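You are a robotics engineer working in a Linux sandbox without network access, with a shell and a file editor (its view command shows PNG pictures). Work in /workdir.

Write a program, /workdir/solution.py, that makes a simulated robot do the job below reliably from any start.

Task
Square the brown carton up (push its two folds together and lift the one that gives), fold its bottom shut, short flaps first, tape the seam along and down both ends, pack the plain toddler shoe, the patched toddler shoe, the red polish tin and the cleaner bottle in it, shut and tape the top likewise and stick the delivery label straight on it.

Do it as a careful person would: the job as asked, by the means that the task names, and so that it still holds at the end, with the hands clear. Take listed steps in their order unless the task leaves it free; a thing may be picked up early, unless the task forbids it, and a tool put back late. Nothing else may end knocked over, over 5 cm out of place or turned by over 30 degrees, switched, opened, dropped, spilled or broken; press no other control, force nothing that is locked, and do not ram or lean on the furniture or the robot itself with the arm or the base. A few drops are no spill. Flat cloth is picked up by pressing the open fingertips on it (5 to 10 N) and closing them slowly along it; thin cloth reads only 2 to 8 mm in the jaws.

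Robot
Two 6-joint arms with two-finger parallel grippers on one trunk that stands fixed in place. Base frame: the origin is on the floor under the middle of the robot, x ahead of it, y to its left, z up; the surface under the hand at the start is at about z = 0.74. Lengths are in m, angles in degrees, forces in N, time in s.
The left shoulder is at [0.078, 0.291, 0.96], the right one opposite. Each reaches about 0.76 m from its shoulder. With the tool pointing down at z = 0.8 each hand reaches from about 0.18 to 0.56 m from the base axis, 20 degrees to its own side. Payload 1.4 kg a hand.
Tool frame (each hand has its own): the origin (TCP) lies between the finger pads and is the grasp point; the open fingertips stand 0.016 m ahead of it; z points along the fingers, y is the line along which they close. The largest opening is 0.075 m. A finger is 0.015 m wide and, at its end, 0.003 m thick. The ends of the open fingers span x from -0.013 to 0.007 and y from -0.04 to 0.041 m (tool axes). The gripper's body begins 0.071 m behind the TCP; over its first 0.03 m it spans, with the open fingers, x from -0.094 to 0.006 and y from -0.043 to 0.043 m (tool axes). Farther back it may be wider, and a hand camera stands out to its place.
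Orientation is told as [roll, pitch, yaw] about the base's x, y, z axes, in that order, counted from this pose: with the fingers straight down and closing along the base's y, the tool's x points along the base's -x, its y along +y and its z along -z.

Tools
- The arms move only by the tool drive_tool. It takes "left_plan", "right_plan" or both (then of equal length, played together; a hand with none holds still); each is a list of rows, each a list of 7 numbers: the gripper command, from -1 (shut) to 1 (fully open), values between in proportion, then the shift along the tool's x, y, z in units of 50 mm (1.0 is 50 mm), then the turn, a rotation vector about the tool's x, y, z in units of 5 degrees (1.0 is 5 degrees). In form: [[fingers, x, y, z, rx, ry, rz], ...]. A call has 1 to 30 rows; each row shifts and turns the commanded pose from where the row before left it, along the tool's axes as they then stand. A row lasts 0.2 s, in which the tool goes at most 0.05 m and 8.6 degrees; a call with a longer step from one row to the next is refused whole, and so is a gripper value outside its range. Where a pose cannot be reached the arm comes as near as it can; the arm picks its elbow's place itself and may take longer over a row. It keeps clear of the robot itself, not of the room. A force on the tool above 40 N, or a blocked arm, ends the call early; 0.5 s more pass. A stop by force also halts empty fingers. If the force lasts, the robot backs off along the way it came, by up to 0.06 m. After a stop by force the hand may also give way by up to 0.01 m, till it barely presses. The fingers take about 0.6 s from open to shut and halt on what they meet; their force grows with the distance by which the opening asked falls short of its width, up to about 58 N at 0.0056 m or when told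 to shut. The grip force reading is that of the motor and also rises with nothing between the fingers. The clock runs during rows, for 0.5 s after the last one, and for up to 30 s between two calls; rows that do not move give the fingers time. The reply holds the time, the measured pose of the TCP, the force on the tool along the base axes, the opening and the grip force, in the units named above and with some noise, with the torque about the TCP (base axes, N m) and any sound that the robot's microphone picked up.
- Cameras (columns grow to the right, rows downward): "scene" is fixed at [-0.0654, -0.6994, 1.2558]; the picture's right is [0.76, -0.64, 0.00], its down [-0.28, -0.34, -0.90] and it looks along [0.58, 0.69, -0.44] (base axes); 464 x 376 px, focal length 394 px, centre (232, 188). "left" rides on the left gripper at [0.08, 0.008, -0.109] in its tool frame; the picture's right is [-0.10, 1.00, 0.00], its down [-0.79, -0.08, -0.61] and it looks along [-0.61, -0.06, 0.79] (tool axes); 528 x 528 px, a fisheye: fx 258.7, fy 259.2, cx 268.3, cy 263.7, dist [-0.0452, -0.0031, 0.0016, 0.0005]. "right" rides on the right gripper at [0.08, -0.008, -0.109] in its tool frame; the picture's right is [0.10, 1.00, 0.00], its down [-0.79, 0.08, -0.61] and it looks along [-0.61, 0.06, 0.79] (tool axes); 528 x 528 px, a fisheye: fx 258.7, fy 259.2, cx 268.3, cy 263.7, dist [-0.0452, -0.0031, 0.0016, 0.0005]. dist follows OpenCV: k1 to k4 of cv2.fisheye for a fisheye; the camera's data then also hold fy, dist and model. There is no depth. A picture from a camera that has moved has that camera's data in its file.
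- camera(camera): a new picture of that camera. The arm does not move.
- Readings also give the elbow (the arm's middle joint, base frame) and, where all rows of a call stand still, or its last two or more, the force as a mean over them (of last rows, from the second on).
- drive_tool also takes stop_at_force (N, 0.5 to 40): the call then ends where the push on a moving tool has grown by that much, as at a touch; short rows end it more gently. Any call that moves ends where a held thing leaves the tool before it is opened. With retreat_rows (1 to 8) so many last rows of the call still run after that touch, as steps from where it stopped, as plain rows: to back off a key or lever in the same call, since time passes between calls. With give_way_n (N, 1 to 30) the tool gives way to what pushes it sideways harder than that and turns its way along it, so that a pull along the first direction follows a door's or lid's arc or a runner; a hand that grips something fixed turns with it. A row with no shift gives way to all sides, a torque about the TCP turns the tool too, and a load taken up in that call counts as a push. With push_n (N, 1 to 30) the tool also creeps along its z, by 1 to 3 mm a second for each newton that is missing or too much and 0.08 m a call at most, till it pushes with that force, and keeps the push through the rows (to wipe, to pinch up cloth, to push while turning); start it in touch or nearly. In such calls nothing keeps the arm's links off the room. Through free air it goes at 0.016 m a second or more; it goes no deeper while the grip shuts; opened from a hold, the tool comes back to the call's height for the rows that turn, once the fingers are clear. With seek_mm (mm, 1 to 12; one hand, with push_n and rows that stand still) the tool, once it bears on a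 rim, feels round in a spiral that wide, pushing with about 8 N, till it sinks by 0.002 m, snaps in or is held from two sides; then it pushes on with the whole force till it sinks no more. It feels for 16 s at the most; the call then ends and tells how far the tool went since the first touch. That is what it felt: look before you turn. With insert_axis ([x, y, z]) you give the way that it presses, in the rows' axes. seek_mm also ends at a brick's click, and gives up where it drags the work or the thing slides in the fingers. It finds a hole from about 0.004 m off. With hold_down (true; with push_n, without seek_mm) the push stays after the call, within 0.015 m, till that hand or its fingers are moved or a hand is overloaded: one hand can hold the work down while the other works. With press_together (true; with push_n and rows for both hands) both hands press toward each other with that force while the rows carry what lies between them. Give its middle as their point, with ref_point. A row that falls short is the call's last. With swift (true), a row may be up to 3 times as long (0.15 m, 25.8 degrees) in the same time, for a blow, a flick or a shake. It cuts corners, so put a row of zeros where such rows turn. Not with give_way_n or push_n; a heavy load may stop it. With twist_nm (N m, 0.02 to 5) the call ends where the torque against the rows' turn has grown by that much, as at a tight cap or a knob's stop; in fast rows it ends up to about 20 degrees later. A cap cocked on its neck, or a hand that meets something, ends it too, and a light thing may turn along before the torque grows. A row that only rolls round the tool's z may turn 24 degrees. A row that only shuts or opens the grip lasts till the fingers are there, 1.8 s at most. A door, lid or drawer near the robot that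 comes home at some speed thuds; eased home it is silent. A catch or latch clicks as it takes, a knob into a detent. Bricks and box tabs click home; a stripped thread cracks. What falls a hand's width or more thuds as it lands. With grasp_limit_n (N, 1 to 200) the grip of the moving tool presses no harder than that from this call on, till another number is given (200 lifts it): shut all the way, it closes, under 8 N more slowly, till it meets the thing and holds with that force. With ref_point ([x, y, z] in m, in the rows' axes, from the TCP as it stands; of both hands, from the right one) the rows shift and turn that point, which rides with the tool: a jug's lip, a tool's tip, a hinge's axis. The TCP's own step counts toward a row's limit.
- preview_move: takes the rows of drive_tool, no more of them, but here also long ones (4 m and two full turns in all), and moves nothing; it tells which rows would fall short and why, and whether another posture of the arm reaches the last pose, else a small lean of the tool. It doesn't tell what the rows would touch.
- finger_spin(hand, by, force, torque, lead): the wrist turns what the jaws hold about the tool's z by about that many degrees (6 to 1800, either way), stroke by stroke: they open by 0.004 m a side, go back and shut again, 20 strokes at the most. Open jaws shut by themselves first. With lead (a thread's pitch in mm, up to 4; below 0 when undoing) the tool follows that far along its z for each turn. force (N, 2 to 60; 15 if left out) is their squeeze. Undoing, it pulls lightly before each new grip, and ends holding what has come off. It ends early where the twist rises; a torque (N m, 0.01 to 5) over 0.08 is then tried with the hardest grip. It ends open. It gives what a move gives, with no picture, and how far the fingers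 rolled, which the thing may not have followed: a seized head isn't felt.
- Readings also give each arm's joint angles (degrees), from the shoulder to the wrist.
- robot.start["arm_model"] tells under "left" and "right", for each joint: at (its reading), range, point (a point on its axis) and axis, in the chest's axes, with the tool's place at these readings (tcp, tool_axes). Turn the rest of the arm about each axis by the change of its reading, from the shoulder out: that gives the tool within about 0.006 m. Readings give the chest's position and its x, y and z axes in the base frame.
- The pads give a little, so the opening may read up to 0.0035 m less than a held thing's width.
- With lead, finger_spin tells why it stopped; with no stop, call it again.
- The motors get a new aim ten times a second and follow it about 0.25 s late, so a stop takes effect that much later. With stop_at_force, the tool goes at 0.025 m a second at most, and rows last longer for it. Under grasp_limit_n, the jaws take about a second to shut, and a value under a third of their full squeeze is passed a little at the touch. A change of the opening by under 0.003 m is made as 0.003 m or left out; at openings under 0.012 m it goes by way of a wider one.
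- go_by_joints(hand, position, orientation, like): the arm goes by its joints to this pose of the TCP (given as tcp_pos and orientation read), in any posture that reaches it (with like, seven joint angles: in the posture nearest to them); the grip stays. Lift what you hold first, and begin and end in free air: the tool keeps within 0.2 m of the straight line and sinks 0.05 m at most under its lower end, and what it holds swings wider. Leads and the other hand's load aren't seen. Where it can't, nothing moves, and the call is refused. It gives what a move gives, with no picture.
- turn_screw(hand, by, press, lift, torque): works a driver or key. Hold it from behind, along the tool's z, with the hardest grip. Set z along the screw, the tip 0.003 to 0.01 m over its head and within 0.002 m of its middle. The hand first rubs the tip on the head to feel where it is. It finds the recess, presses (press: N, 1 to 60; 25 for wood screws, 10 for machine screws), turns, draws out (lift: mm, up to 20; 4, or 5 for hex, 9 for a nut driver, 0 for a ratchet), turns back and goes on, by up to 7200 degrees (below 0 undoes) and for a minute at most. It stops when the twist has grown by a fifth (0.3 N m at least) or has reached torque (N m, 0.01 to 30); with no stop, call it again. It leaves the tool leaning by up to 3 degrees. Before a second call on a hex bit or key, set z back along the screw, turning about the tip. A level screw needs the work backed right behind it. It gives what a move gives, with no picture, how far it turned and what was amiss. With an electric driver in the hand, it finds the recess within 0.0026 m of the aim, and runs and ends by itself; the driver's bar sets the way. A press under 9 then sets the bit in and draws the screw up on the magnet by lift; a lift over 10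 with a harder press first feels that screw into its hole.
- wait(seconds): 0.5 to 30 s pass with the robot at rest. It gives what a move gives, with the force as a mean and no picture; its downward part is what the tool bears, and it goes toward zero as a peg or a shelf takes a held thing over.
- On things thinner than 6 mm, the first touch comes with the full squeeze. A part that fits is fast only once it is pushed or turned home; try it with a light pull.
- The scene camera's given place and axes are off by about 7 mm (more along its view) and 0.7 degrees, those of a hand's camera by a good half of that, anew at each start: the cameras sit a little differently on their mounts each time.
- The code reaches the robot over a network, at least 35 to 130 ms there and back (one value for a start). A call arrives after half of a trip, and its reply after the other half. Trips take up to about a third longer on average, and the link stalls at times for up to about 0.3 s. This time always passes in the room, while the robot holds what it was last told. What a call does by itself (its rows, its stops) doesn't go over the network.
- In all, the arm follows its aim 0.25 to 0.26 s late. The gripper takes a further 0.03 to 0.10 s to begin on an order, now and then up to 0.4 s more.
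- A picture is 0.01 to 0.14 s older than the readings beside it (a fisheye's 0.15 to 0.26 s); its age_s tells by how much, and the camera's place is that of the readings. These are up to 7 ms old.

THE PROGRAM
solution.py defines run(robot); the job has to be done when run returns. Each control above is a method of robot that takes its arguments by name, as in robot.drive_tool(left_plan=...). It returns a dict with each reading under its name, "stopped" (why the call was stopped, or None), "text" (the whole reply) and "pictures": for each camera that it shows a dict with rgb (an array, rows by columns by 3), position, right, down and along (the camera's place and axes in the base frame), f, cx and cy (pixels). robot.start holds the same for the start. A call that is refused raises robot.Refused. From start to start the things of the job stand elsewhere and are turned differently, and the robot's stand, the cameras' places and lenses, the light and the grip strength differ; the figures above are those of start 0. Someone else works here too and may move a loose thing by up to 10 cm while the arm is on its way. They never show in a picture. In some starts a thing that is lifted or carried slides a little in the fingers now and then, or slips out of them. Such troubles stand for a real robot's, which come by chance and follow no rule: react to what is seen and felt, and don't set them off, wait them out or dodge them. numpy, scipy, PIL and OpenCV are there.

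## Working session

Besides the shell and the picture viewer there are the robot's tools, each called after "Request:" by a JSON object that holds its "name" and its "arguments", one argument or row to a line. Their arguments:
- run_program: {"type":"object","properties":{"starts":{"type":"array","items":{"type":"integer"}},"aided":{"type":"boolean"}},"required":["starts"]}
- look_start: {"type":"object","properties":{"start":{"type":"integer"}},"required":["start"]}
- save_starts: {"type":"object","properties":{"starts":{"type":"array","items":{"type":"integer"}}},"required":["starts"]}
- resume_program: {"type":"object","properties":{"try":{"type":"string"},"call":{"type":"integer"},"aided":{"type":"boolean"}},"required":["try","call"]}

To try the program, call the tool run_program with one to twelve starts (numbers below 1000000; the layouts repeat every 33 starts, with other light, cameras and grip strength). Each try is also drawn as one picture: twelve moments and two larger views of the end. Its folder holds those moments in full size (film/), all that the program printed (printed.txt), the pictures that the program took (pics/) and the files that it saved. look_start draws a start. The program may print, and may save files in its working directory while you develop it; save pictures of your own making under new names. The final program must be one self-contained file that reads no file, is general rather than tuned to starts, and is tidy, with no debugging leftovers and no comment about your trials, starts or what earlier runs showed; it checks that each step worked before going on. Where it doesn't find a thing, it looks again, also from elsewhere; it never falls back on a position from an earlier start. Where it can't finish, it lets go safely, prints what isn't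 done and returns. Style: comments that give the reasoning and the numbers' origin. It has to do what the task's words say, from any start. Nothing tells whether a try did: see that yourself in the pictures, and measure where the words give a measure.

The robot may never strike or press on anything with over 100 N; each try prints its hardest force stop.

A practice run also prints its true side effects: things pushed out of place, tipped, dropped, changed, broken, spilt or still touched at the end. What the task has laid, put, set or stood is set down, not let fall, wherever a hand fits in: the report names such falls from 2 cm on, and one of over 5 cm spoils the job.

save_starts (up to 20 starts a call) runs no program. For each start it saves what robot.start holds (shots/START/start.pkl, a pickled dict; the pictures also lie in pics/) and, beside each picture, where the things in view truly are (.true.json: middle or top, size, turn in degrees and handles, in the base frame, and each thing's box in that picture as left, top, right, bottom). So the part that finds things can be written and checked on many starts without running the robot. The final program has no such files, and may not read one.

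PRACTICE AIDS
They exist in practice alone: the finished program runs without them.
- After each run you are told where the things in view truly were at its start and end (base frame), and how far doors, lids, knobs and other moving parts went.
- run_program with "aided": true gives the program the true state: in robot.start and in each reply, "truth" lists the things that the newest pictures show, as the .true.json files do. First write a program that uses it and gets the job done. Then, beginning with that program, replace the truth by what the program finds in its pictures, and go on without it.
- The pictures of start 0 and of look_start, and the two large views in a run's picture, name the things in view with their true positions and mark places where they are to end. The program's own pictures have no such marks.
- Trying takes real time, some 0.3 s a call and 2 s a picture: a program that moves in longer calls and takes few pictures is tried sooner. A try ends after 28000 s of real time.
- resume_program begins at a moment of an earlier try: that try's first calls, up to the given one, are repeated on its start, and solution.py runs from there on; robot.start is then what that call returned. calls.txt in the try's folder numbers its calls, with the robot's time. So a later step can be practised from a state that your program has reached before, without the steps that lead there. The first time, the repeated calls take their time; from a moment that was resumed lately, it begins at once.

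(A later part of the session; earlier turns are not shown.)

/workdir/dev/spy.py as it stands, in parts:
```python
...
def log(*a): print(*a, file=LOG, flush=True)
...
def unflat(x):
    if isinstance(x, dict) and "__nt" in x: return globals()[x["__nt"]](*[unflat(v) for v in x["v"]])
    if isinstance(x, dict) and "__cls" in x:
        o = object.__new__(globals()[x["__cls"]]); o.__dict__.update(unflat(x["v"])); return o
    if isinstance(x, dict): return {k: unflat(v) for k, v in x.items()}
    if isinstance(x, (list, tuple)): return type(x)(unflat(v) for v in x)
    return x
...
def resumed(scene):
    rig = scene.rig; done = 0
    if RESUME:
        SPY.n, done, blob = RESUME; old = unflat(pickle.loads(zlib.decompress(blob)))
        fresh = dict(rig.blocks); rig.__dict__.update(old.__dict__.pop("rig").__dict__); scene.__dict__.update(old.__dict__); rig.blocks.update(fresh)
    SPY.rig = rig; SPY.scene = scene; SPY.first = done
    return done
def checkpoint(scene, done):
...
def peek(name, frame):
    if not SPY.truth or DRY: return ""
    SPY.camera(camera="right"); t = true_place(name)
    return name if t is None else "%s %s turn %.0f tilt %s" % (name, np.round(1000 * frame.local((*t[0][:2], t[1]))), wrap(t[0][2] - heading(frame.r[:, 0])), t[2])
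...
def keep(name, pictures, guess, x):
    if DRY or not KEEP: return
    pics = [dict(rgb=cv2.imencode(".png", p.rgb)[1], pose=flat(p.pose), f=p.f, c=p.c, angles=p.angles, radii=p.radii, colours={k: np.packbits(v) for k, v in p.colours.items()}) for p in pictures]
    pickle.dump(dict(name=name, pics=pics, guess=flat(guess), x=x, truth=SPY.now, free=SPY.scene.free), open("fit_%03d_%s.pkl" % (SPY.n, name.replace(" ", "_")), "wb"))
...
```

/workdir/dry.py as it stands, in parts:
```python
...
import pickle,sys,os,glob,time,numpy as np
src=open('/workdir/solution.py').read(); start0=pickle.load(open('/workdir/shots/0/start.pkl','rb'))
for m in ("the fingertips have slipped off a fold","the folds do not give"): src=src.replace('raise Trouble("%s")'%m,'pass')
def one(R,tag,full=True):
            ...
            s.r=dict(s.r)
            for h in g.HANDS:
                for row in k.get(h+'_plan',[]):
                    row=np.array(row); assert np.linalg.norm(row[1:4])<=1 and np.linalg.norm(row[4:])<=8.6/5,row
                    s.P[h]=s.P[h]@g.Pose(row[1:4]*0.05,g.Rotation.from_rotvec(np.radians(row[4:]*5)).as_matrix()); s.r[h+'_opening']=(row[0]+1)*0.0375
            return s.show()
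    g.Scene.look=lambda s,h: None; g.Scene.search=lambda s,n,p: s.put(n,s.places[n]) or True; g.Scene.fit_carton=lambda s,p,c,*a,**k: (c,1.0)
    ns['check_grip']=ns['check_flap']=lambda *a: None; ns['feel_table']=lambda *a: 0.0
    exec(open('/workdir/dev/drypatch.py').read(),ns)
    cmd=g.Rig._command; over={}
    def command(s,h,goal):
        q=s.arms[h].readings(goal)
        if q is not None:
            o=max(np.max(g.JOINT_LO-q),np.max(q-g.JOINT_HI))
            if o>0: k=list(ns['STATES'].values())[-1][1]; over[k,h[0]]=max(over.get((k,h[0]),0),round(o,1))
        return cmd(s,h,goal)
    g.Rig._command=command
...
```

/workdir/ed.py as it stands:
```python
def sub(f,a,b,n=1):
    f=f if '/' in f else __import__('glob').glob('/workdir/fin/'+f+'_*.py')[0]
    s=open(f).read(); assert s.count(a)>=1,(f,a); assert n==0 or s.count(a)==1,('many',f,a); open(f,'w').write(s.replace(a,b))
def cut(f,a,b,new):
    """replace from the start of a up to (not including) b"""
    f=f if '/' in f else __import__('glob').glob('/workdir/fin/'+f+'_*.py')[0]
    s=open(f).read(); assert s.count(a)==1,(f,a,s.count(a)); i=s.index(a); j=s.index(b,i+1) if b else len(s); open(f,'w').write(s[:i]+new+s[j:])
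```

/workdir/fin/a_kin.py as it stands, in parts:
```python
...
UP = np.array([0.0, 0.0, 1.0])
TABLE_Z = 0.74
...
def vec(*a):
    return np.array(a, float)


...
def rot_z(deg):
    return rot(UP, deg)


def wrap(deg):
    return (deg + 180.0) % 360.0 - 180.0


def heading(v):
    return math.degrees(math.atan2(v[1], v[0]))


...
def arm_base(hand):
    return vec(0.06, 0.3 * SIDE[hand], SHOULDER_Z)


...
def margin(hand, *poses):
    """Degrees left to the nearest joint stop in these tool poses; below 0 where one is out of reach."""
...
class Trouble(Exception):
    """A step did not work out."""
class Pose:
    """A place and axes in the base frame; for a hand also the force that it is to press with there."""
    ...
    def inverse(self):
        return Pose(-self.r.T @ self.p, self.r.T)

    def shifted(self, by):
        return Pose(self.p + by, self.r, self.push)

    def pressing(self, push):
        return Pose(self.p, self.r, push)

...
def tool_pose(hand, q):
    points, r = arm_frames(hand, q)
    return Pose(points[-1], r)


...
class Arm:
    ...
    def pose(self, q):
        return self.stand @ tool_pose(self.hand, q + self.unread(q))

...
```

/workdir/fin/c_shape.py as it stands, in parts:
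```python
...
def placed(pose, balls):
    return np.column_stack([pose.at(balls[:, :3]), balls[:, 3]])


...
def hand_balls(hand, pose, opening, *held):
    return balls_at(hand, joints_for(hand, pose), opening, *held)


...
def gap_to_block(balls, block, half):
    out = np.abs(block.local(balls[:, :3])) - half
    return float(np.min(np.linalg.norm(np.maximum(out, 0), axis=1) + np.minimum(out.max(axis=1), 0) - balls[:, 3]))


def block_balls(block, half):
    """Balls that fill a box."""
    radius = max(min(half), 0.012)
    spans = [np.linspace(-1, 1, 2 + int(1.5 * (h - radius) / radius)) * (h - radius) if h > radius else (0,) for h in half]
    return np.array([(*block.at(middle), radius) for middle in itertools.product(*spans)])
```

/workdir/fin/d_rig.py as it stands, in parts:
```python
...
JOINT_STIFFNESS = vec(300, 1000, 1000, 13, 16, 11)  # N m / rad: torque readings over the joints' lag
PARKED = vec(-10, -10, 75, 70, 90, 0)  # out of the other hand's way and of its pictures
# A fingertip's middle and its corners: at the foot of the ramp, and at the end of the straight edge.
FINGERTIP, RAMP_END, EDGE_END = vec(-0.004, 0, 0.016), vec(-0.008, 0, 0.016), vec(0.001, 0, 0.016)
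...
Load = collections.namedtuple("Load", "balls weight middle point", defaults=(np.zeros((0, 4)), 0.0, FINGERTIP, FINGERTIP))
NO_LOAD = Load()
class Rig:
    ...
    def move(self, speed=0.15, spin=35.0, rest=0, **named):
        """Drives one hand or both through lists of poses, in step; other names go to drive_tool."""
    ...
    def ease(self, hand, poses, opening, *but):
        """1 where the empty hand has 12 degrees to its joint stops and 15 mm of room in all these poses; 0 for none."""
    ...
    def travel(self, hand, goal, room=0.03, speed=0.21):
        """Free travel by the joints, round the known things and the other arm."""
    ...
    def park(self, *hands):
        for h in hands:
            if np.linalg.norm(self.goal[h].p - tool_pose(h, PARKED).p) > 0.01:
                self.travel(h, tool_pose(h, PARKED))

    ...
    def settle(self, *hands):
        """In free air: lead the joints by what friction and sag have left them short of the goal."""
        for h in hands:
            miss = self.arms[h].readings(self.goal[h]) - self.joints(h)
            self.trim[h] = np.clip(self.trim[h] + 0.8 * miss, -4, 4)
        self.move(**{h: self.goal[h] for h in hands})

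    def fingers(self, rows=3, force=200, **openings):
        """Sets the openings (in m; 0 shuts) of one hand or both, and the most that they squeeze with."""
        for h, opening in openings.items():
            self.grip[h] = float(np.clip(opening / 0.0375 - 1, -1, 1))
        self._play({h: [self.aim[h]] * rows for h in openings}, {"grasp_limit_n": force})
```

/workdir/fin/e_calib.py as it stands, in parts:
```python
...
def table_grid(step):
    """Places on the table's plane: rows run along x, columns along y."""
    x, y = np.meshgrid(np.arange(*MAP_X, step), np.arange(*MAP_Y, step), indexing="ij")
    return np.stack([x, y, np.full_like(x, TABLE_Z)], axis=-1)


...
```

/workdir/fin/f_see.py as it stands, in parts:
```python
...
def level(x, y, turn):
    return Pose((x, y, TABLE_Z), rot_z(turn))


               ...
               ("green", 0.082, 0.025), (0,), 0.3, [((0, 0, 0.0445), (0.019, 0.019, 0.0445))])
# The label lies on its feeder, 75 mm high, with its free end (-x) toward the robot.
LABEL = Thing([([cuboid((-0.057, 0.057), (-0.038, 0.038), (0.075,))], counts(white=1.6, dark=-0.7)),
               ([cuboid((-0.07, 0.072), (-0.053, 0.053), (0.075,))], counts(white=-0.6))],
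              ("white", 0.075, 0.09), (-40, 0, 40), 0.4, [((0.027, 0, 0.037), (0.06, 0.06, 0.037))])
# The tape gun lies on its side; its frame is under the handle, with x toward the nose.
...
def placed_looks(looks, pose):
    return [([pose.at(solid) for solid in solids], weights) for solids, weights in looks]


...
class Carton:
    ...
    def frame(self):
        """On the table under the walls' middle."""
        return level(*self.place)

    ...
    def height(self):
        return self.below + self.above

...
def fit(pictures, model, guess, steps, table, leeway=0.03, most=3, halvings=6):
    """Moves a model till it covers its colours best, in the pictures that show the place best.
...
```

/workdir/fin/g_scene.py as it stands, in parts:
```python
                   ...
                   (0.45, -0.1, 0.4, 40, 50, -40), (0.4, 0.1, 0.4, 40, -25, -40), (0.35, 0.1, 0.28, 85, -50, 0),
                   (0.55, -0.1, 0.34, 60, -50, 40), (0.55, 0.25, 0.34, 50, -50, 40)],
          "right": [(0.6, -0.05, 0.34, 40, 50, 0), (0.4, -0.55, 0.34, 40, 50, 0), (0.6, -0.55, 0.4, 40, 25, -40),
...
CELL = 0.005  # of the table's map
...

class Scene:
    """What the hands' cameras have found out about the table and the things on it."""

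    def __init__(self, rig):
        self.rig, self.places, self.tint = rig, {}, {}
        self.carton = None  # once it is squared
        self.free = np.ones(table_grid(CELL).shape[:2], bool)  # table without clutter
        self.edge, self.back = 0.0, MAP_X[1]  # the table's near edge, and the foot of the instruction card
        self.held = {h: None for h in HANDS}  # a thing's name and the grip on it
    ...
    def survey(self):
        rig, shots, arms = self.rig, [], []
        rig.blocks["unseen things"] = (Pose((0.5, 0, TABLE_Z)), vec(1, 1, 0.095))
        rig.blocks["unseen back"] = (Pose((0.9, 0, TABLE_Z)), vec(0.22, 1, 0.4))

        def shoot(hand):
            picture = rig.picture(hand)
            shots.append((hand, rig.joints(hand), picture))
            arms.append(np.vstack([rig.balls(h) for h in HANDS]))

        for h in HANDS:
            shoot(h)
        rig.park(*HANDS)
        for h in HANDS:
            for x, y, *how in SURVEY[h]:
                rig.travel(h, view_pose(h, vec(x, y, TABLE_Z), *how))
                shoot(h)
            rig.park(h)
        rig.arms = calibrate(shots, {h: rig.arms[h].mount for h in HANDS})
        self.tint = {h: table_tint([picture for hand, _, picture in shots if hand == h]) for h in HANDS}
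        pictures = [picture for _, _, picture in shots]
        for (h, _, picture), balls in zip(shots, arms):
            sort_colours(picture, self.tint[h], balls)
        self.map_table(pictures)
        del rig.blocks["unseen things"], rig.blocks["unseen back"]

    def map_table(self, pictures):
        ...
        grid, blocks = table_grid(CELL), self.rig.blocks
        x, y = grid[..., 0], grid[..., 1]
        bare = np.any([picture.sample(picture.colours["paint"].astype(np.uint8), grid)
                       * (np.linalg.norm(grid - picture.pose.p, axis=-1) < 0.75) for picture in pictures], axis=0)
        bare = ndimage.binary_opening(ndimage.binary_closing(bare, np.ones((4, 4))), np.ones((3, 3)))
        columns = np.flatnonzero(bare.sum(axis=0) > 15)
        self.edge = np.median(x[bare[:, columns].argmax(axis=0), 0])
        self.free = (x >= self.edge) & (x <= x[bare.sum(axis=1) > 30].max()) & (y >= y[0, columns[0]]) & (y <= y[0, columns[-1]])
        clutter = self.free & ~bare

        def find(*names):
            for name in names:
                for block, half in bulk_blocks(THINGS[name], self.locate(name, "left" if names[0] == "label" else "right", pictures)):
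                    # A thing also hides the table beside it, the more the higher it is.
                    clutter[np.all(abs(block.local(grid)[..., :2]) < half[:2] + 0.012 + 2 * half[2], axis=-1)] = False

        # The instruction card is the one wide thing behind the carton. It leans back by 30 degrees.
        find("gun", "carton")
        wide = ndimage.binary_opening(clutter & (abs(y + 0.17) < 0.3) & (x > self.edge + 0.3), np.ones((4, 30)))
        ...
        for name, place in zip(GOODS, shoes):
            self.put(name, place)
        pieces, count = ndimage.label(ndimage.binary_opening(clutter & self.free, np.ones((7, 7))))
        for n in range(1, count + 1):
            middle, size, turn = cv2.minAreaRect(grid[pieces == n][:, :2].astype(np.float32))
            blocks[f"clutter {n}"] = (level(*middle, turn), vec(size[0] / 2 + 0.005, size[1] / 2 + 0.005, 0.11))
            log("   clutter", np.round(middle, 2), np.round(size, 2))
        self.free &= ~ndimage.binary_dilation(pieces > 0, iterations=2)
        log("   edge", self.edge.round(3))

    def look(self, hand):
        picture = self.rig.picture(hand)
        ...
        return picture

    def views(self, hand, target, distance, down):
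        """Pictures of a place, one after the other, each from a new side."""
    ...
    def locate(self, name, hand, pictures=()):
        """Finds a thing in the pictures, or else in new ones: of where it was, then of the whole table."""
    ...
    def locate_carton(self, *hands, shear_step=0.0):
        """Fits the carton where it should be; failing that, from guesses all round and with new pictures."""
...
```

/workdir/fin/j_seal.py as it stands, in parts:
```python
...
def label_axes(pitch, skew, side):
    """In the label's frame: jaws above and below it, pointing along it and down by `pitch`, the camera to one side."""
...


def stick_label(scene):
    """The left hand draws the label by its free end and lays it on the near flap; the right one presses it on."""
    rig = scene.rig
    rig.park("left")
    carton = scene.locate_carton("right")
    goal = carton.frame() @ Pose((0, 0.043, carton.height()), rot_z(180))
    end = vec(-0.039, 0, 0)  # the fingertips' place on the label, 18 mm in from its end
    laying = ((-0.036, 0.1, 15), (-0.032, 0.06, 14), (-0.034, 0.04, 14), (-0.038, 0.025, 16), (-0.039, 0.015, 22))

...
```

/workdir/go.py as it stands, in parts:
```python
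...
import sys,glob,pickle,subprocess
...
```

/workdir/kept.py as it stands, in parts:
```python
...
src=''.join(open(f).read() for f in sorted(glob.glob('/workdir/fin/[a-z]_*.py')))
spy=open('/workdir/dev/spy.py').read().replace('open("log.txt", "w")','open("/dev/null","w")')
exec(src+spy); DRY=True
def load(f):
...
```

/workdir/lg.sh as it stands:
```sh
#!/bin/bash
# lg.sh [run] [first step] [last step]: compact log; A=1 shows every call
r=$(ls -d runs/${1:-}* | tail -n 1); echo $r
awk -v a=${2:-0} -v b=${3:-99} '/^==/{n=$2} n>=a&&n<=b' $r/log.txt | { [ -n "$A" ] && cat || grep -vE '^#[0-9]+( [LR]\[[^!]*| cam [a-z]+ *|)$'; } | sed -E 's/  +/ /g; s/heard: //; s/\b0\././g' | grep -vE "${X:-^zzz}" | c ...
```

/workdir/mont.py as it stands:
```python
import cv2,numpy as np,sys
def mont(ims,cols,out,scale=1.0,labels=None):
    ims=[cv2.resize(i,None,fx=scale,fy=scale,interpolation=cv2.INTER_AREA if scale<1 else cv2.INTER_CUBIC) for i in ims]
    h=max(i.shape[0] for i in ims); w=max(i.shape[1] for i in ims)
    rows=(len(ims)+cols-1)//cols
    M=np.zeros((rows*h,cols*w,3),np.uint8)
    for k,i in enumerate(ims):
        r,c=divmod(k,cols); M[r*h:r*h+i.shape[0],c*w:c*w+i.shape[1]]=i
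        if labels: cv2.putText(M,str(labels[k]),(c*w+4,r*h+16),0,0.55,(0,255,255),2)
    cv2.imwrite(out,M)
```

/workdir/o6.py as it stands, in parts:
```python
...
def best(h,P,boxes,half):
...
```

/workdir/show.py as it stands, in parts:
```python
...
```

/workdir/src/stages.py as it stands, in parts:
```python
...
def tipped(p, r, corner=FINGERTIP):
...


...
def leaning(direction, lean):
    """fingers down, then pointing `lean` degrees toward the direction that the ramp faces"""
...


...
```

```bash
cd /workdir && cat > /tmp/e.py <<'E'
import sys; sys.path.insert(0,'/workdir')
from ed import *
sub('g','(0.55, 0.25, 0.34, 50, -50, 40)]','(0.55, 0.2, 0.34, 60, -50, 40)]')
sub('d','PARKED = vec(-10, -10, 75, 70, 90, 0)  # out of the other hand\'s way and of its pictures',
 'PARKED = {"left": tool_pose("left", vec(0, -10, 75, 70, 90, 0)),  # out of the other hand\'s way and of its pictures\n          "right": tool_pose("right", vec(-10, -10, 75, 70, 90, 0))}')
sub('d','''            if np.linalg.norm(self.goal[h].p - tool_pose(h, PARKED).p) > 0.01:
                self.travel(h, tool_pose(h, PARKED))''','''            if np.linalg.norm(self.goal[h].p - PARKED[h].p) > 0.01:
                self.travel(h, PARKED[h])''')
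sub('g','''        rig.blocks["unseen back"] =''','''        rig.blocks["wall"] = wall_at(0.41)  # it can be no nearer than the robot's stand lets it
        rig.blocks["unseen back"] =''')
sub('g','''class Scene:''','''def wall_at(y):
    return Pose((0.5, y + 0.5, 1)), vec(2, 0.5, 1)


class Scene:''')
sub('g','''        clutter = self.free & ~bare
''','''        clutter = self.free & ~bare
        blocks["wall"] = wall_at(max(y[0, columns[-1]] + 0.045, 0.41))  # it stands 6 cm from the table's left end
''')
sub('g','''log("   edge", self.edge.round(3))''','''log("   edge", self.edge.round(3), "ends", y[0, columns[[0, -1]]])''')
sub('/workdir/dev/spy.py','''rig.blocks.update(fresh)
''','''rig.blocks.update(fresh)
        if "wall" not in rig.blocks: rig.blocks["wall"] = wall_at(table_grid(CELL)[scene.free][:, 1].max() + 0.045)
''')
sub('/workdir/dry.py','"the folds do not give")','"the folds do not give","the strip of tape is not whole")')
E
python3 /tmp/e.py; grep -n PARKED fin/*.py dev/*.py | grep -v '^fin/d'; python3 go.py 087 21; python3 dry.py st/{7,13,15,19,21,31}.pkl
```

```text
resume dry to step 23 3s over  near {} 
runs/087_start7 call 574
7 dry to step 23 18s over 4r:0.2 20r:7.8 near {} 
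13 dry to step 23 23s over 4r:0.8 20r:8.6 near {} 
15 dry to step 4 1s over  near {} 4:TROUBLE the right hand cannot reach [ 0.446 -0.517  0.808] | travel < approach < square_up
19 dry to step 23 21s over 20r:9.9 near {} 
21 dry to step 23 22s over 4r:0.2 20r:9.1 near {} 
31 dry to step 23 26s over 20r:11.3 near {} 
```

Request:
{"name": "resume_program", "arguments": {
  "try": "087_start7",
  "call": 574,
  "aided": true
}}

```text
start 7: the program ran to its end; ended at 1093 s after 22 calls; force stops 1, the hardest at 51 N; side effects: parcel label is still touched; picture: runs/088_start7/film.png
truly, at the start (base frame, m): brown carton middle [0.341, -0.132, 0.742], turned -103.0 degrees; plain toddler shoe middle [0.297, 0.27, 0.761], turned -32.0 degrees; brown carton inside top [0.292, -0.122, 0.828], turned -103.0 degrees; patched toddler shoe middle [0.231, 0.091, 0.761], turned 64.0 degrees; red polish tin middle [0.563, 0.111, 0.752], turned 117.0 degrees; cleaner bottle middle [0.456, 0.102, 0.784], turned -172.0 degrees; delivery label middle [0.43, 0.252, 0.815], turned -107.0 degrees; brown carton left bottom flap middle [0.256, -0.077, 0.749], turned to 0.0 degrees (shut 90.0, open 0.0); brown carton front bottom flap middle [0.244, -0.111, 0.742], turned to 0.0 degrees (shut 90.0, open 0.0); brown carton left wall middle [0.348, -0.098, 0.749], turned to 2.0 degrees (shut 90.0, open 0.0); label feeder middle [0.455, 0.245, 0.777], turned -107.0 degrees; brown carton left top flap middle [0.441, -0.119, 0.749], turned to 0.0 degrees (shut 90.0, open 0.0); brown carton front top flap middle [0.437, -0.154, 0.742], turned to 0.0 degrees (shut 90.0, open 0.0); brown carton back bottom flap middle [0.207, -0.276, 0.752], turned to 0.0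 degrees (shut 90.0, open 0.0); brown carton back wall middle [0.304, -0.298, 0.752], turned to 178.0 degrees (shut 90.0, open 0.0); brown carton right bottom flap middle [0.203, -0.312, 0.745], turned to -0.0 degrees (shut 90.0, open 0.0)
truly, at the end (base frame, m): brown carton middle [0.488, -0.063, 0.797], turned -50.0 degrees; delivery label middle [0.439, 0.25, 0.828], turned -106.0 degrees; label feeder middle [0.455, 0.245, 0.777], turned -107.0 degrees; brown carton left wall middle [0.341, -0.023, 0.797], turned to 92.1 degrees (shut 90.0, open 0.0); brown carton front top flap middle [0.455, -0.09, 0.853], turned to 90.3 degrees (shut 90.0, open 0.0); brown carton back top flap middle [0.384, -0.142, 0.853], turned to 90.2 degrees (shut 90.0, open 0.0); brown carton right top flap middle [0.471, -0.175, 0.848], turned to 91.8 degrees (shut 90.0, open 0.0); bundle of soles middle [0.786, 0.24, 0.752], turned 5.0 degrees; brown carton back wall middle [0.351, -0.169, 0.797], turned to 87.9 degrees (shut 90.0, open 0.0); brown carton right wall middle [0.498, -0.21, 0.797], turned to 92.1 degrees (shut 90.0, open 0.0)
truly, parts that move: brown carton left bottom flap turns from 90 (shut) to 0 (open) degrees: 0 at the start, 0 to 93.9 on the way, 89.7 at the end; brown carton front bottom flap turns from 90 (shut) to 0 (open) degrees: 0 at the start, 0 to 90.3 on the way, 90 at the end; brown carton left wall turns from 90 (shut) to 0 (open) degrees: 2 at the start, 2 to 92.1 on the way, 92.1 at the end; brown carton left top flap turns from 90 (shut) to 0 (open) degrees: 0 at the start, 0 to 145.3 on the way, 90 at the end; brown carton front top flap turns from 90 (shut) to 0 (open) degrees: 0 at the start, -10.3 to 90.3 on the way, 90.3 at the end; brown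 carton back bottom flap turns from 90 (shut) to 0 (open) degrees: 0 at the start, 0 to 90.3 on the way, 90 at the end; brown carton back wall turns from 90 (shut) to 0 (open) degrees: 178 at the start, 87.9 to 178 on the way, 87.9 at the end; brown carton right bottom flap turns from 90 (shut) to 0 (open) degrees: -0 at the start, -0 to 90.1 on the way, 89.7 at the end
Trying to stick the label on: a move was stopped: stopped in row 1 (left hand): the force on the tool passed its limit at 51 N (the readings are from after the stop); the commanded pose is now the measured one
```

```bash
cd /workdir; A=1 ./lg.sh 088 21 | tail -24; rm -f v/m1.png; python3 show.py 088 3 0.85 -5:
```

```text
== 21 stick the label on call 574 t1062 cpu1
#575 L[369,300,1176] F[-1,-1,-2] o0 e[-3,0,-3]
#576 R[291,-178,953] F[3,1,2] o60 e[-3,-3,1]
#578 cam right babf=90 batf=90 frbf=90 frtf=90 lebf=90 letf=90 lew=92 ribf=90 ritf=92
#579 R[378,-257,951] F[-4,1,-2] o60 e[-3,-4,0]
#581 cam right 
 carton .422 -.109 130 off 3 7 -0 shear 0 q0.97
#582 R[361,-359,1174] F[-1,1,-4] o60 e[-1,-3,-2]
#583 L[433,240,905] F[-5,1,-1] o0 e[-4,1,0]
#585 cam left babf=90 batf=90 frbf=90 frtf=90 letf=90 lew=92 ribf=90 ritf=92
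 search label .431 .253 -17 off 1 1 0 q0.85
#586 L[433,240,905] F[0,0,1] o24 e[-4,0,-1] R[359,-359,1174] F[0,0,1] o0 e[-2,-3,-2]
 best reach the label (46, -10, -1) 1
#587 L[336,275,825] F[2,2,-3] o24 e[-5,0,-1]
#588 L[341,276,827] F[-3,0,1] o24 e[-5,0,0]
#590 cam left babf=90 batf=90 frbf=90 frtf=90 letf=90 lew=92 ritf=92
 search label .430 .253 -16 off -0 1 1 q0.96
#591 L[379,261,826] F[0,1,2] o24 e[-5,-1,-1]
#592 L[380,263,827] F[-3,-2,1] o24 e[-5,-1,-1]
#593 L[385,260,840] F[-3,-1,6] o0 e[-1,-4,13] !stops so far: 1, the hardest at 51 N !stopped in row 1 (left hand): the force on the tool passed its limit at 51 N (the readings are from after
TROUBLE a move was stopped: stopped in row 1 (left hand): the force on the tool passed its limit at 51 N (the readings are from after the stop); the commanded pose is now the measured one | 
#594 cam scene batf=90 frbf=90 frtf=90 letf=90 lew=92 ritf=92
#595 cam left batf=90 frtf=90 lew=92 ritf=92
#596 cam right 
runs/088_start7 5
```

View /workdir/v/m1.png

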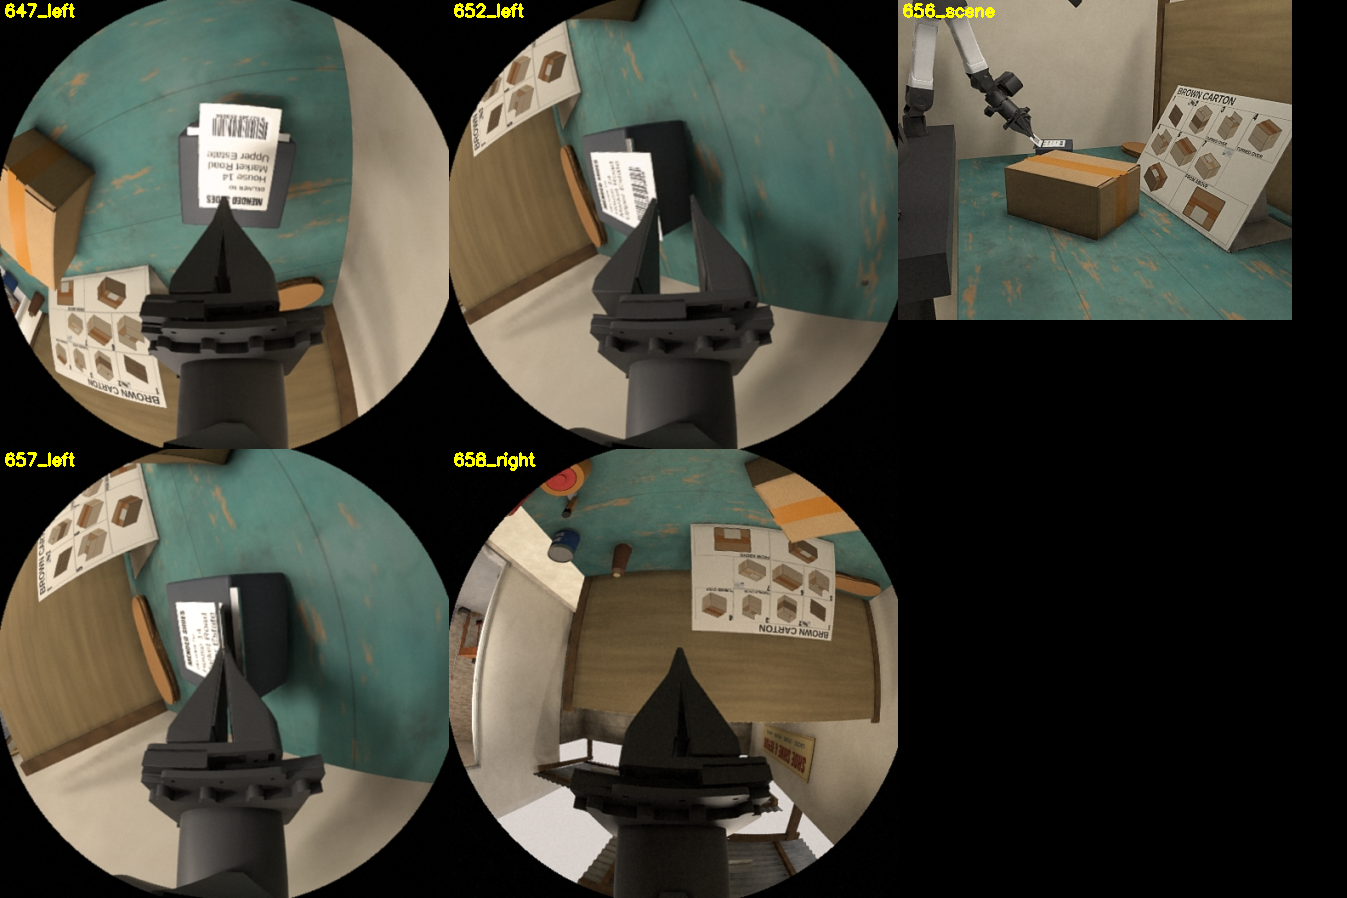

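```bash
cd /workdir && cat > o14.py <<'E'
from kept import *
import json
lab={}
for s in range(33):
    for f in glob.glob('shots/%d/pics/*.true.json'%s):
        T=json.load(open(f)); T=T if isinstance(T,list) else T['things']
        for t in T:
            if t['name']=='delivery label': lab[s]=vec(*t['centre'][:2],wrap(t['yaw']+90))
for s in (7,13,15,19,21,31):
    S=pickle.load(open('st/%d.pkl'%s,'rb')); sc=unflat(pickle.loads(zlib.decompress([v for v in S.values() if v[1]==1][0][2])))
    print(s,'end-label',(table_grid(CELL)[sc.free][:,1].max()-lab[s][1]).round(3),end=' | ')
print()
end=vec(-.039,0,0); laying=((-0.036, 0.1, 15), (-0.032, 0.06, 14), (-0.038, 0.025, 16), (-0.039, 0.015, 22))
def layok(skew,side,x=.42):
    box=level(x,-.11,heading(arm_base('left')-vec(x,-.11,0)))
    return max(margin('left',*[box@Pose((0,f,.116),rot_z(180))@tipped(vec(x,0,up),label_axes(p,skew,side)) for x,up,p in laying]) for f in (.043,))
for side in (1,-1): print('lay',side,[(k,round(layok(k,side)),round(layok(k,side,.47))) for k in range(-60,61,15)])
for s,p in sorted(lab.items()):
    F=level(*p); wall=wall_at(max(p[1]+.22,.41)); out=[]
    for pitch,skew,side in itertools.product((22,30),(0,-10,10,-20,20,-30,30,-45,45,60),(1,-1)):
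        pinch=tipped(end+.075*UP,label_axes(pitch,skew,side)); way=[F@pinch.shifted(vec(x,0,z)) for x,z in ((-.03,0),(0,0),(-.015,.005),(-.03,.03),(-.04,.08))]
        m=margin('left',*way)
        if m>0:
            B=[hand_balls('left',w,.024) for w in way]
            g=min(min(gap_to_block(b,*wall),(b[:,2]-b[:,3]).min()-TABLE_Z+.012) for b in B)
            out.append((round(min(m/12,g/.015,layok(skew,side)/8,1),1),-pitch-abs(skew)/3,pitch,skew,side,round(m)))
    out.sort(reverse=True); print(s,p.round(2),[(o[0],)+o[2:] for o in out[:2]])
E
python3 o14.py | sed 's/np.float64//g'
```

```text
7 end-label 0.178 | 13 end-label 0.235 | 15 end-label 0.177 | 19 end-label 0.215 | 21 end-label 0.272 | 31 end-label 0.241 | 
lay 1 [(-60, 11, 13), (-45, 22, 23), (-30, 25, 27), (-15, 23, 28), (0, 26, 31), (15, 32, 33), (30, 35, 36), (45, 19, 20), (60, 6, 7)]
lay -1 [(-60, 13, 14), (-45, 28, 29), (-30, 32, 32), (-15, 26, 30), (0, 24, 28), (15, 24, 25), (30, 20, 20), (45, 10, 12), (60, -26, -17)]
0 [0.56 0.18 0.  ] [(1, 22, 0, 1, 21), (1.0, 22, 0, -1, 12)]
1 [0.64 0.08 4.  ] [(1, 22, 0, 1, 39), (1, 22, 0, -1, 13)]
2 [ 0.57  0.3  14.  ] [(1, 22, 0, 1, 21), (1, 22, 10, 1, 31)]
3 [ 0.5   0.28 -6.  ] [(1, 22, -20, -1, 17), (1, 30, 0, -1, 12)]
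4 [  0.45   0.28 -14.  ] [(1, 30, -10, -1, 14), (1, 22, 45, 1, 15)]
5 [ 0.51  0.22 -2.  ] [(1, 22, 10, 1, 15), (1, 22, 20, 1, 28)]
6 [  0.66   0.07 -10.  ] [(1, 22, 0, 1, 36), (1, 22, 0, -1, 24)]
7 [  0.43   0.25 -17.  ] [(1, 22, 45, 1, 14), (1, 30, 45, 1, 19)]
8 [0.64 0.15 0.  ] [(1, 22, 0, 1, 36), (1, 22, 0, -1, 21)]
9 [0.54 0.32 7.  ] [(1, 22, 10, 1, 14), (1, 22, 20, 1, 24)]
10 [ 0.57  0.17 -9.  ] [(1, 22, 0, 1, 17), (1, 22, 0, -1, 14)]
11 [ 0.58  0.16 22.  ] [(1, 22, 0, 1, 32), (1, 22, 10, 1, 24)]
12 [ 0.48  0.12 22.  ] [(1, 22, 0, 1, 23), (1, 22, 10, 1, 20)]
13 [ 0.5   0.14 16.  ] [(1, 22, 0, 1, 29), (1, 22, 10, 1, 22)]
14 [ 0.56  0.22 36.  ] [(1, 22, 0, 1, 25), (1, 22, 10, 1, 20)]
15 [0.65 0.24 9.  ] [(1, 22, 0, 1, 34), (1, 22, 0, -1, 21)]
16 [0.52 0.26 0.  ] [(1.0, 22, 10, 1, 11), (1, 22, 20, 1, 23)]
17 [ 0.66  0.19 24.  ] [(1, 22, 0, 1, 35), (1, 22, 10, 1, 28)]
18 [0.53 0.2  6.  ] [(1, 22, 0, 1, 21), (1, 22, 10, 1, 34)]
19 [ 0.41  0.26 15.  ] [(1, 22, 10, 1, 18), (1, 22, 20, 1, 19)]
20 [0.56 0.14 0.  ] [(1, 22, 0, 1, 29), (1, 22, 0, -1, 17)]
21 [ 0.7  0.2 24. ] [(1, 22, 0, 1, 31), (1, 22, 10, 1, 23)]
22 [ 0.57  0.14 -1.  ] [(1, 22, 0, 1, 28), (1, 22, 0, -1, 17)]
23 [0.52 0.14 0.  ] [(1, 22, 0, 1, 25), (1, 22, 10, 1, 36)]
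24 [0.52 0.18 0.  ] [(1, 22, 0, 1, 15), (1, 22, 10, 1, 26)]
25 [0.47 0.28 2.  ] [(1, 22, 20, 1, 15), (1, 22, 30, 1, 24)]
26 [  0.6    0.28 -15.  ] [(1, 22, 0, 1, 17), (1, 22, 0, -1, 25)]
27 [ 0.56  0.29 33.  ] [(1, 22, 0, 1, 32), (1, 22, 10, 1, 24)]
28 [0.56 0.18 0.  ] [(1, 22, 0, 1, 21), (1.0, 22, 0, -1, 12)]
29 [ 0.56  0.27 -6.  ] [(1, 22, -10, -1, 15), (1, 22, 20, 1, 16)]
30 [0.61 0.29 5.  ] [(1, 22, 0, 1, 22), (1, 22, 0, -1, 18)]
31 [ 0.46  0.18 -4.  ] [(1, 22, 10, 1, 16), (1, 22, 20, 1, 25)]
32 [ 0.52  0.23 33.  ] [(1, 22, 0, 1, 25), (1, 22, 10, 1, 20)]
```

```bash
cd /workdir && cat > /tmp/e.py <<'E'
import sys; sys.path.insert(0,'/workdir')
from ed import *
cut('j','def stick_label(scene):',None,'''def see_label(scene, frame):
    """How the label lies in the plane of a frame, as seen by the right camera; None where it isn't there."""
    def model(x):
        return placed_looks(LABEL.looks, frame @ Pose((x[0], x[1], -FEEDER_TOP), rot_z(x[2])))

    pictures = []
    for picture in itertools.islice(scene.views("right", frame.p, 0.24, 72), 3):
        pictures.append(picture)
        x, agrees = fit(pictures, model, (0, 0, 0), (0.012, 0.012, 8), scene.on_table)
        keep("held label", pictures, frame, x)  # dev
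        log("   see label", x.round(3), "q%.2f" % agrees)
        if agrees > LABEL.sure:
            return Pose((x[0], x[1], 0), rot_z(x[2]))
    return None


def stick_label(scene):
    """The left hand draws the label by its free end and lays it on the near flap; the right one presses it on."""
    rig = scene.rig
    end = vec(-0.039, 0, 0)  # the fingertips' place on the label, 18 mm in from its end
    laying = ((-0.036, 0.1, 15), (-0.032, 0.06, 14), (-0.034, 0.04, 14), (-0.038, 0.025, 16), (-0.039, 0.015, 22))

    def flap():
        return scene.carton.frame() @ Pose((0, 0.043, scene.carton.height()), rot_z(180))

    def drawing(pitch, skew, side):
        pinch = tipped(end + FEEDER_TOP * UP, label_axes(pitch, skew, side))
        return [feeder @ pinch.shifted(vec(x, 0, z)) for x, z in ((-0.033, 0), (0, 0), (-0.015, 0.005), (-0.03, 0.03), (-0.04, 0.08))]

    def laid(at, option, steps=laying):
        return [at @ tipped(vec(x, 0, up), label_axes(pitch, *option[1:])) for x, up, pitch in steps]

    def presser(x, y, up=0.0, push=0.0):
        return (goal @ tipped(vec(x, y, up), leaning(132, 36), EDGE_END)).pressing(-push * UP)

    rig.park("left")
    scene.locate_carton("right")
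    rig.park("right")
    feeder = scene.locate("label", "left")
    rig.fingers(left=0.024, right=0)
    for _ in range(4):
        # The label is stiff: jaws that slope by over 30 degrees would lever it against the feeder.
        how = best(itertools.product((22, 30), (0, -10, 10, -20, 20, -30, 30, 45, -45), (1, -1)),
                   lambda k: min(rig.ease("left", drawing(*k), 0.024, "label"), margin("left", *laid(flap(), k)) / 8), "reach the label")
        way = drawing(*how)
        rig.travel("left", way[0])
        rig.settle("left")
        feeder = scene.locate("label", "left", [scene.look("left")])
        if np.linalg.norm(drawing(*how)[0].p - way[0].p) < 0.012:
            break
    else:
        raise Trouble("the label's feeder does not stay in one place")
    rig.move(speed=0.04, left=way[1])
    rig.settle("left")
    rig.fingers(rows=6, left=0)
    rig.move(speed=0.04, left=way[2:])
    in_hand = tipped(end, label_axes(0, *how[1:])).inverse()
    rig.load["left"] = Load(placed(in_hand, block_balls(Pose((0, 0, 0)), (0.057, 0.038, 0.015))))
    rig.travel("left", laid(flap(), how)[0], speed=0.15)
    rig.move(speed=0.05, left=laid(flap(), how)[1])
    rig.settle("left")
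    slipped = see_label(scene, rig.pose("left") @ in_hand)
    if slipped is None:
        raise Trouble("the label is not in the fingers")
    goal = flap()
    rig.move(speed=0.03, rest=2, left=laid(goal @ slipped.inverse(), how)[1:])
    rig.load["left"] = NO_LOAD
    rig.travel("right", presser(0.045, 0, 0.03))
    rig.move(speed=0.04, right=[presser(0.045, 0), presser(0.045, 0, 0, 6), presser(0.02, 0, 0, 6)])
    rig.fingers(left=0.016)
    rig.move(speed=0.04, left=laid(goal @ slipped.inverse(), how, ((-0.07, 0.015, 22), (-0.12, 0.04, 22))))
    rig.move(speed=0.05, right=[presser(0.02, 0), presser(0.02, 0, 0.02)])
    rig.park("left")
    for x, y in itertools.product((0.045, 0.0, -0.025, -0.047), (0, 0.027, -0.027)):  # dabs: a stroke would drag the carton along
        rig.move(speed=0.06, right=[presser(x, y, 0.02), presser(x, y), presser(x, y, 0, 6), presser(x, y), presser(x, y, 0.02)])
    scene.locate_carton("right")
    lies = see_label(scene, flap())
    log("   label", peek("label", flap()))
    if lies is None or abs(heading(lies.r[:, 0])) > 8:
        raise Trouble("the label does not lie straight on the carton")
''')
sub('f','''# The label lies on its feeder, 75 mm high, with its free end (-x) toward the robot.
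''','''# The label lies on its feeder with its free end (-x) toward the robot.
FEEDER_TOP = 0.075
''')
sub('f','(0.075,))]','(FEEDER_TOP,))]',0)
sub('f','("white", 0.075, 0.09)','("white", FEEDER_TOP, 0.09)')
open('/workdir/dev/drypatch.py','a').write('see_label = lambda scene, frame: Pose((0, 0, 0))\n')
E
python3 /tmp/e.py; cat dev/drypatch.py; python3 go.py 087 21
```

```text
see_label = lambda scene, frame: Pose((0, 0, 0))
resume dry to step 23 4s over  near {} 
runs/087_start7 call 574
```

Request:
{"name": "resume_program", "arguments": {
  "try": "087_start7",
  "call": 574,
  "aided": true
}}

```text
start 7: the program ran to its end; ended at 1109 s after 29 calls; force stops 0; side effects: parcel label is still touched; picture: runs/089_start7/film.png
truly, at the start (base frame, m): brown carton middle [0.341, -0.132, 0.742], turned -103.0 degrees; plain toddler shoe middle [0.297, 0.27, 0.761], turned -32.0 degrees; brown carton inside top [0.292, -0.122, 0.828], turned -103.0 degrees; patched toddler shoe middle [0.231, 0.091, 0.761], turned 64.0 degrees; red polish tin middle [0.563, 0.111, 0.752], turned 117.0 degrees; cleaner bottle middle [0.456, 0.102, 0.784], turned -172.0 degrees; delivery label middle [0.43, 0.252, 0.815], turned -107.0 degrees; brown carton left bottom flap middle [0.256, -0.077, 0.749], turned to 0.0 degrees (shut 90.0, open 0.0); brown carton front bottom flap middle [0.244, -0.111, 0.742], turned to 0.0 degrees (shut 90.0, open 0.0); brown carton left wall middle [0.348, -0.098, 0.749], turned to 2.0 degrees (shut 90.0, open 0.0); label feeder middle [0.455, 0.245, 0.777], turned -107.0 degrees; brown carton left top flap middle [0.441, -0.119, 0.749], turned to 0.0 degrees (shut 90.0, open 0.0); brown carton front top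 flap middle [0.437, -0.154, 0.742], turned to 0.0 degrees (shut 90.0, open 0.0); brown carton back bottom flap middle [0.207, -0.276, 0.752], turned to 0.0 degrees (shut 90.0, open 0.0); brown carton back wall middle [0.304, -0.298, 0.752], turned to 178.0 degrees (shut 90.0, open 0.0); brown carton right bottom flap middle [0.203, -0.312, 0.745], turned to -0.0 degrees (shut 90.0, open 0.0)
truly, at the end (base frame, m): brown carton middle [0.488, -0.063, 0.797], turned -50.0 degrees; delivery label middle [0.387, -0.139, 0.898], turned -141.0 degrees; brown carton back top flap middle [0.384, -0.142, 0.853], turned to 90.2 degrees (shut 90.0, open 0.0); brown carton left top flap middle [0.368, -0.057, 0.849], turned to 90.0 degrees (shut 90.0, open 0.0); brown carton front top flap middle [0.455, -0.09, 0.853], turned to 90.3 degrees (shut 90.0, open 0.0); brown carton back wall middle [0.351, -0.169, 0.797], turned to 87.9 degrees (shut 90.0, open 0.0); brown carton left wall middle [0.341, -0.023, 0.797], turned to 92.1 degrees (shut 90.0, open 0.0); brown carton right top flap middle [0.471, -0.175, 0.848], turned to 91.8 degrees (shut 90.0, open 0.0); brown carton right wall middle [0.498, -0.21, 0.797], turned to 92.1 degrees (shut 90.0, open 0.0); carton leaflet middle [0.726, -0.169, 0.873], turned -87.0 degrees; label feeder middle [0.455, 0.245, 0.777], turned -107.0 degrees
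truly, parts that move: brown carton left bottom flap turns from 90 (shut) to 0 (open) degrees: 0 at the start, 0 to 0 on the way, 0 at the end; brown carton front bottom flap turns from 90 (shut) to 0 (open) degrees: 0 at the start, 0 to 0 on the way, 0 at the end; brown carton left wall turns from 90 (shut) to 0 (open) degrees: 2 at the start, 2 to 92.1 on the way, 92.1 at the end; brown carton left top flap turns from 90 (shut) to 0 (open) degrees: 0 at the start, 0 to 90 on the way, 90 at the end; brown carton front top flap turns from 90 (shut) to 0 (open) degrees: 0 at the start, 0 to 90.3 on the way, 90.3 at the end; brown carton back bottom flap turns from 90 (shut) to 0 (open) degrees: 0 at the start, 0 to 0 on the way, 0 at the end; brown carton back wall turns from 90 (shut) to 0 (open) degrees: 178 at the start, 87.9 to 178 on the way, 87.9 at the end; brown carton right bottom flap turns from 90 (shut) to 0 (open) degrees: -0 at the start, -0 to -0 on the way, -0 at the end
Trying to stick the label on: the label is not in the fingers
```

```bash
cd /workdir && ./lg.sh 089 21 | tail -14; rm -f v/m1.png; python3 show.py 089 3 0.85 -6:
```

```text
runs/089_start7
== 21 stick the label on call 574 t1062 cpu0
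#578 cam right batf=90 frtf=90 letf=90 lew=92 ritf=92
 carton .423 -.111 130 off 3 6 -0 shear 0 q0.98
 search label .431 .253 -17 off 1 1 0 q0.87
 best reach the label (30, 45, 1) 1
 search label .430 .257 -15 off -0 5 2 q0.90
 see label [. . .] q0.00
TROUBLE the label is not in the fingers | stick_label
runs/089_start7 6
```

View /workdir/v/m1.png

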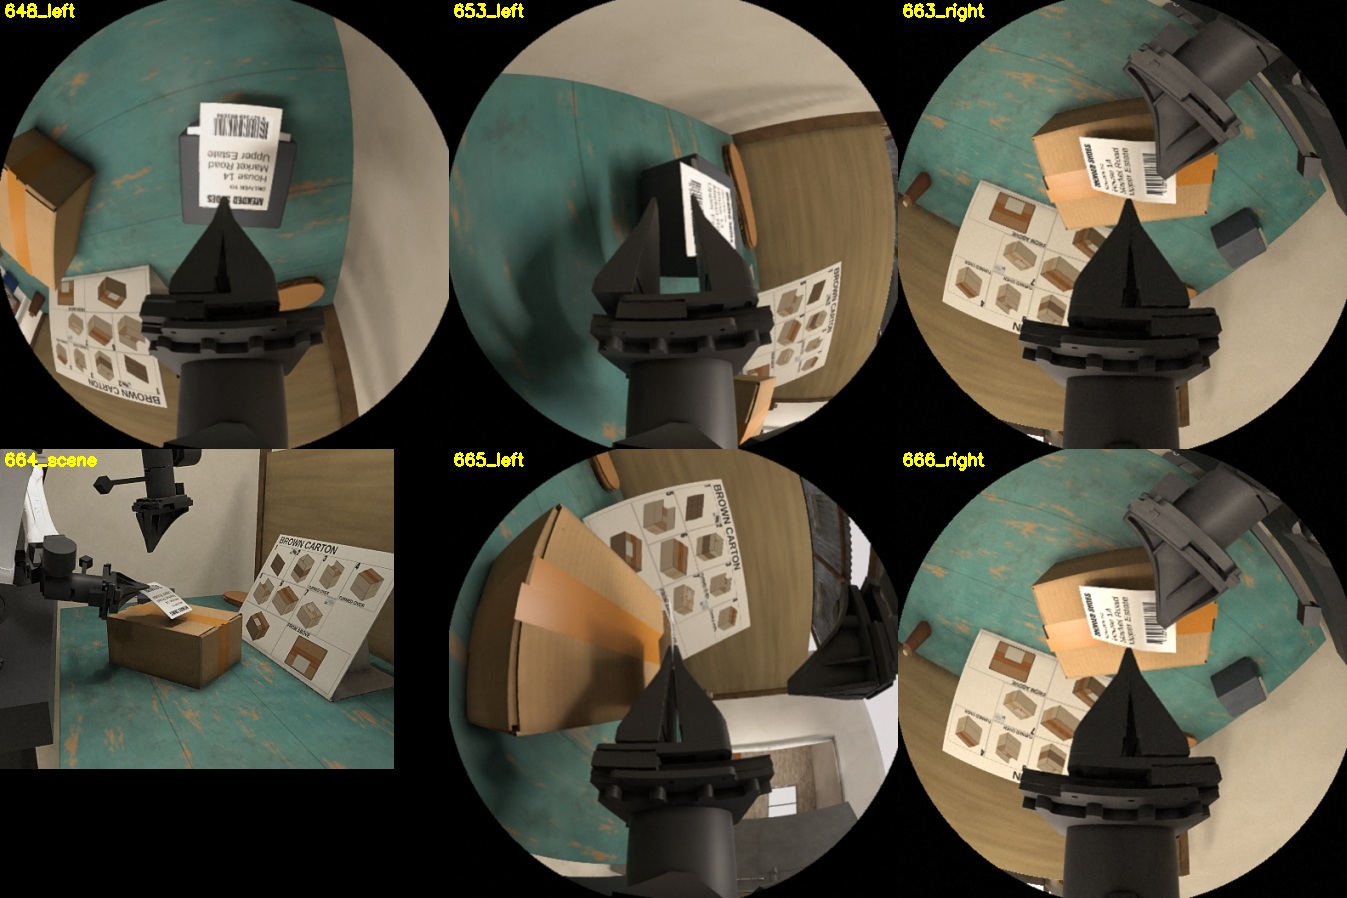

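```bash
cd /workdir && cat > /tmp/e.py <<'E'
import sys; sys.path.insert(0,'/workdir')
from ed import *
sub('j','in_hand = tipped(end, label_axes(0, *how[1:])).inverse()','in_hand = tipped(end, label_axes(-13, *how[1:])).inverse()  # it droops')
sub('j','''    rig.settle("left")
    slipped =''','''    rig.settle("left")
    rig.load["left"] = NO_LOAD
    slipped =''')
sub('j','''how)[1:])
    rig.load["left"] = NO_LOAD
''','''how)[1:])
''')
E
python3 /tmp/e.py; python3 go.py 087 21
```

```text
resume dry to step 23 4s over  near {} 
runs/087_start7 call 574
```

Request:
{"name": "resume_program", "arguments": {
  "try": "087_start7",
  "call": 574,
  "aided": true
}}

```text
start 7: the program ran to its end; ended at 1191 s after 66 calls; force stops 0; side effects: none; picture: runs/090_start7/film.png
truly, at the start (base frame, m): brown carton middle [0.341, -0.132, 0.742], turned -103.0 degrees; plain toddler shoe middle [0.297, 0.27, 0.761], turned -32.0 degrees; brown carton inside top [0.292, -0.122, 0.828], turned -103.0 degrees; patched toddler shoe middle [0.231, 0.091, 0.761], turned 64.0 degrees; red polish tin middle [0.563, 0.111, 0.752], turned 117.0 degrees; cleaner bottle middle [0.456, 0.102, 0.784], turned -172.0 degrees; delivery label middle [0.43, 0.252, 0.815], turned -107.0 degrees; brown carton left bottom flap middle [0.256, -0.077, 0.749], turned to 0.0 degrees (shut 90.0, open 0.0); brown carton front bottom flap middle [0.244, -0.111, 0.742], turned to 0.0 degrees (shut 90.0, open 0.0); brown carton left wall middle [0.348, -0.098, 0.749], turned to 2.0 degrees (shut 90.0, open 0.0); label feeder middle [0.455, 0.245, 0.777], turned -107.0 degrees; brown carton left top flap middle [0.441, -0.119, 0.749], turned to 0.0 degrees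 (shut 90.0, open 0.0); brown carton front top flap middle [0.437, -0.154, 0.742], turned to 0.0 degrees (shut 90.0, open 0.0); brown carton back bottom flap middle [0.207, -0.276, 0.752], turned to 0.0 degrees (shut 90.0, open 0.0); brown carton back wall middle [0.304, -0.298, 0.752], turned to 178.0 degrees (shut 90.0, open 0.0); brown carton right bottom flap middle [0.203, -0.312, 0.745], turned to -0.0 degrees (shut 90.0, open 0.0)
truly, at the end (base frame, m): brown carton middle [0.488, -0.062, 0.797], turned -50.0 degrees; delivery label middle [0.386, -0.141, 0.855], turned -138.0 degrees; brown carton back top flap middle [0.384, -0.141, 0.853], turned to 90.2 degrees (shut 90.0, open 0.0); brown carton right top flap middle [0.471, -0.175, 0.848], turned to 91.8 degrees (shut 90.0, open 0.0); brown carton back wall middle [0.351, -0.169, 0.797], turned to 87.9 degrees (shut 90.0, open 0.0); brown carton right wall middle [0.497, -0.209, 0.797], turned to 92.1 degrees (shut 90.0, open 0.0); brown carton front top flap middle [0.455, -0.09, 0.853], turned to 90.2 degrees (shut 90.0, open 0.0); brown carton left top flap middle [0.368, -0.056, 0.849], turned to 90.0 degrees (shut 90.0, open 0.0); brown carton left wall middle [0.341, -0.022, 0.797], turned to 92.1 degrees (shut 90.0, open 0.0); carton leaflet middle [0.726, -0.169, 0.873], turned -87.0 degrees; label feeder middle [0.455, 0.245, 0.777], turned -107.0 degrees
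truly, parts that move: brown carton left bottom flap turns from 90 (shut) to 0 (open) degrees: 0 at the start, 0 to 0 on the way, 0 at the end; brown carton front bottom flap turns from 90 (shut) to 0 (open) degrees: 0 at the start, 0 to 0 on the way, 0 at the end; brown carton left wall turns from 90 (shut) to 0 (open) degrees: 2 at the start, 2 to 92.1 on the way, 92.1 at the end; brown carton left top flap turns from 90 (shut) to 0 (open) degrees: 0 at the start, 0 to 90 on the way, 90 at the end; brown carton front top flap turns from 90 (shut) to 0 (open) degrees: 0 at the start, 0 to 90.3 on the way, 90.2 at the end; brown carton back bottom flap turns from 90 (shut) to 0 (open) degrees: 0 at the start, 0 to 0 on the way, 0 at the end; brown carton back wall turns from 90 (shut) to 0 (open) degrees: 178 at the start, 87.9 to 178 on the way, 87.9 at the end; brown carton right bottom flap turns from 90 (shut) to 0 (open) degrees: -0 at the start, -0 to -0 on the way, -0 at the end
Trying to stick the label on: the carton does not look as it should
```

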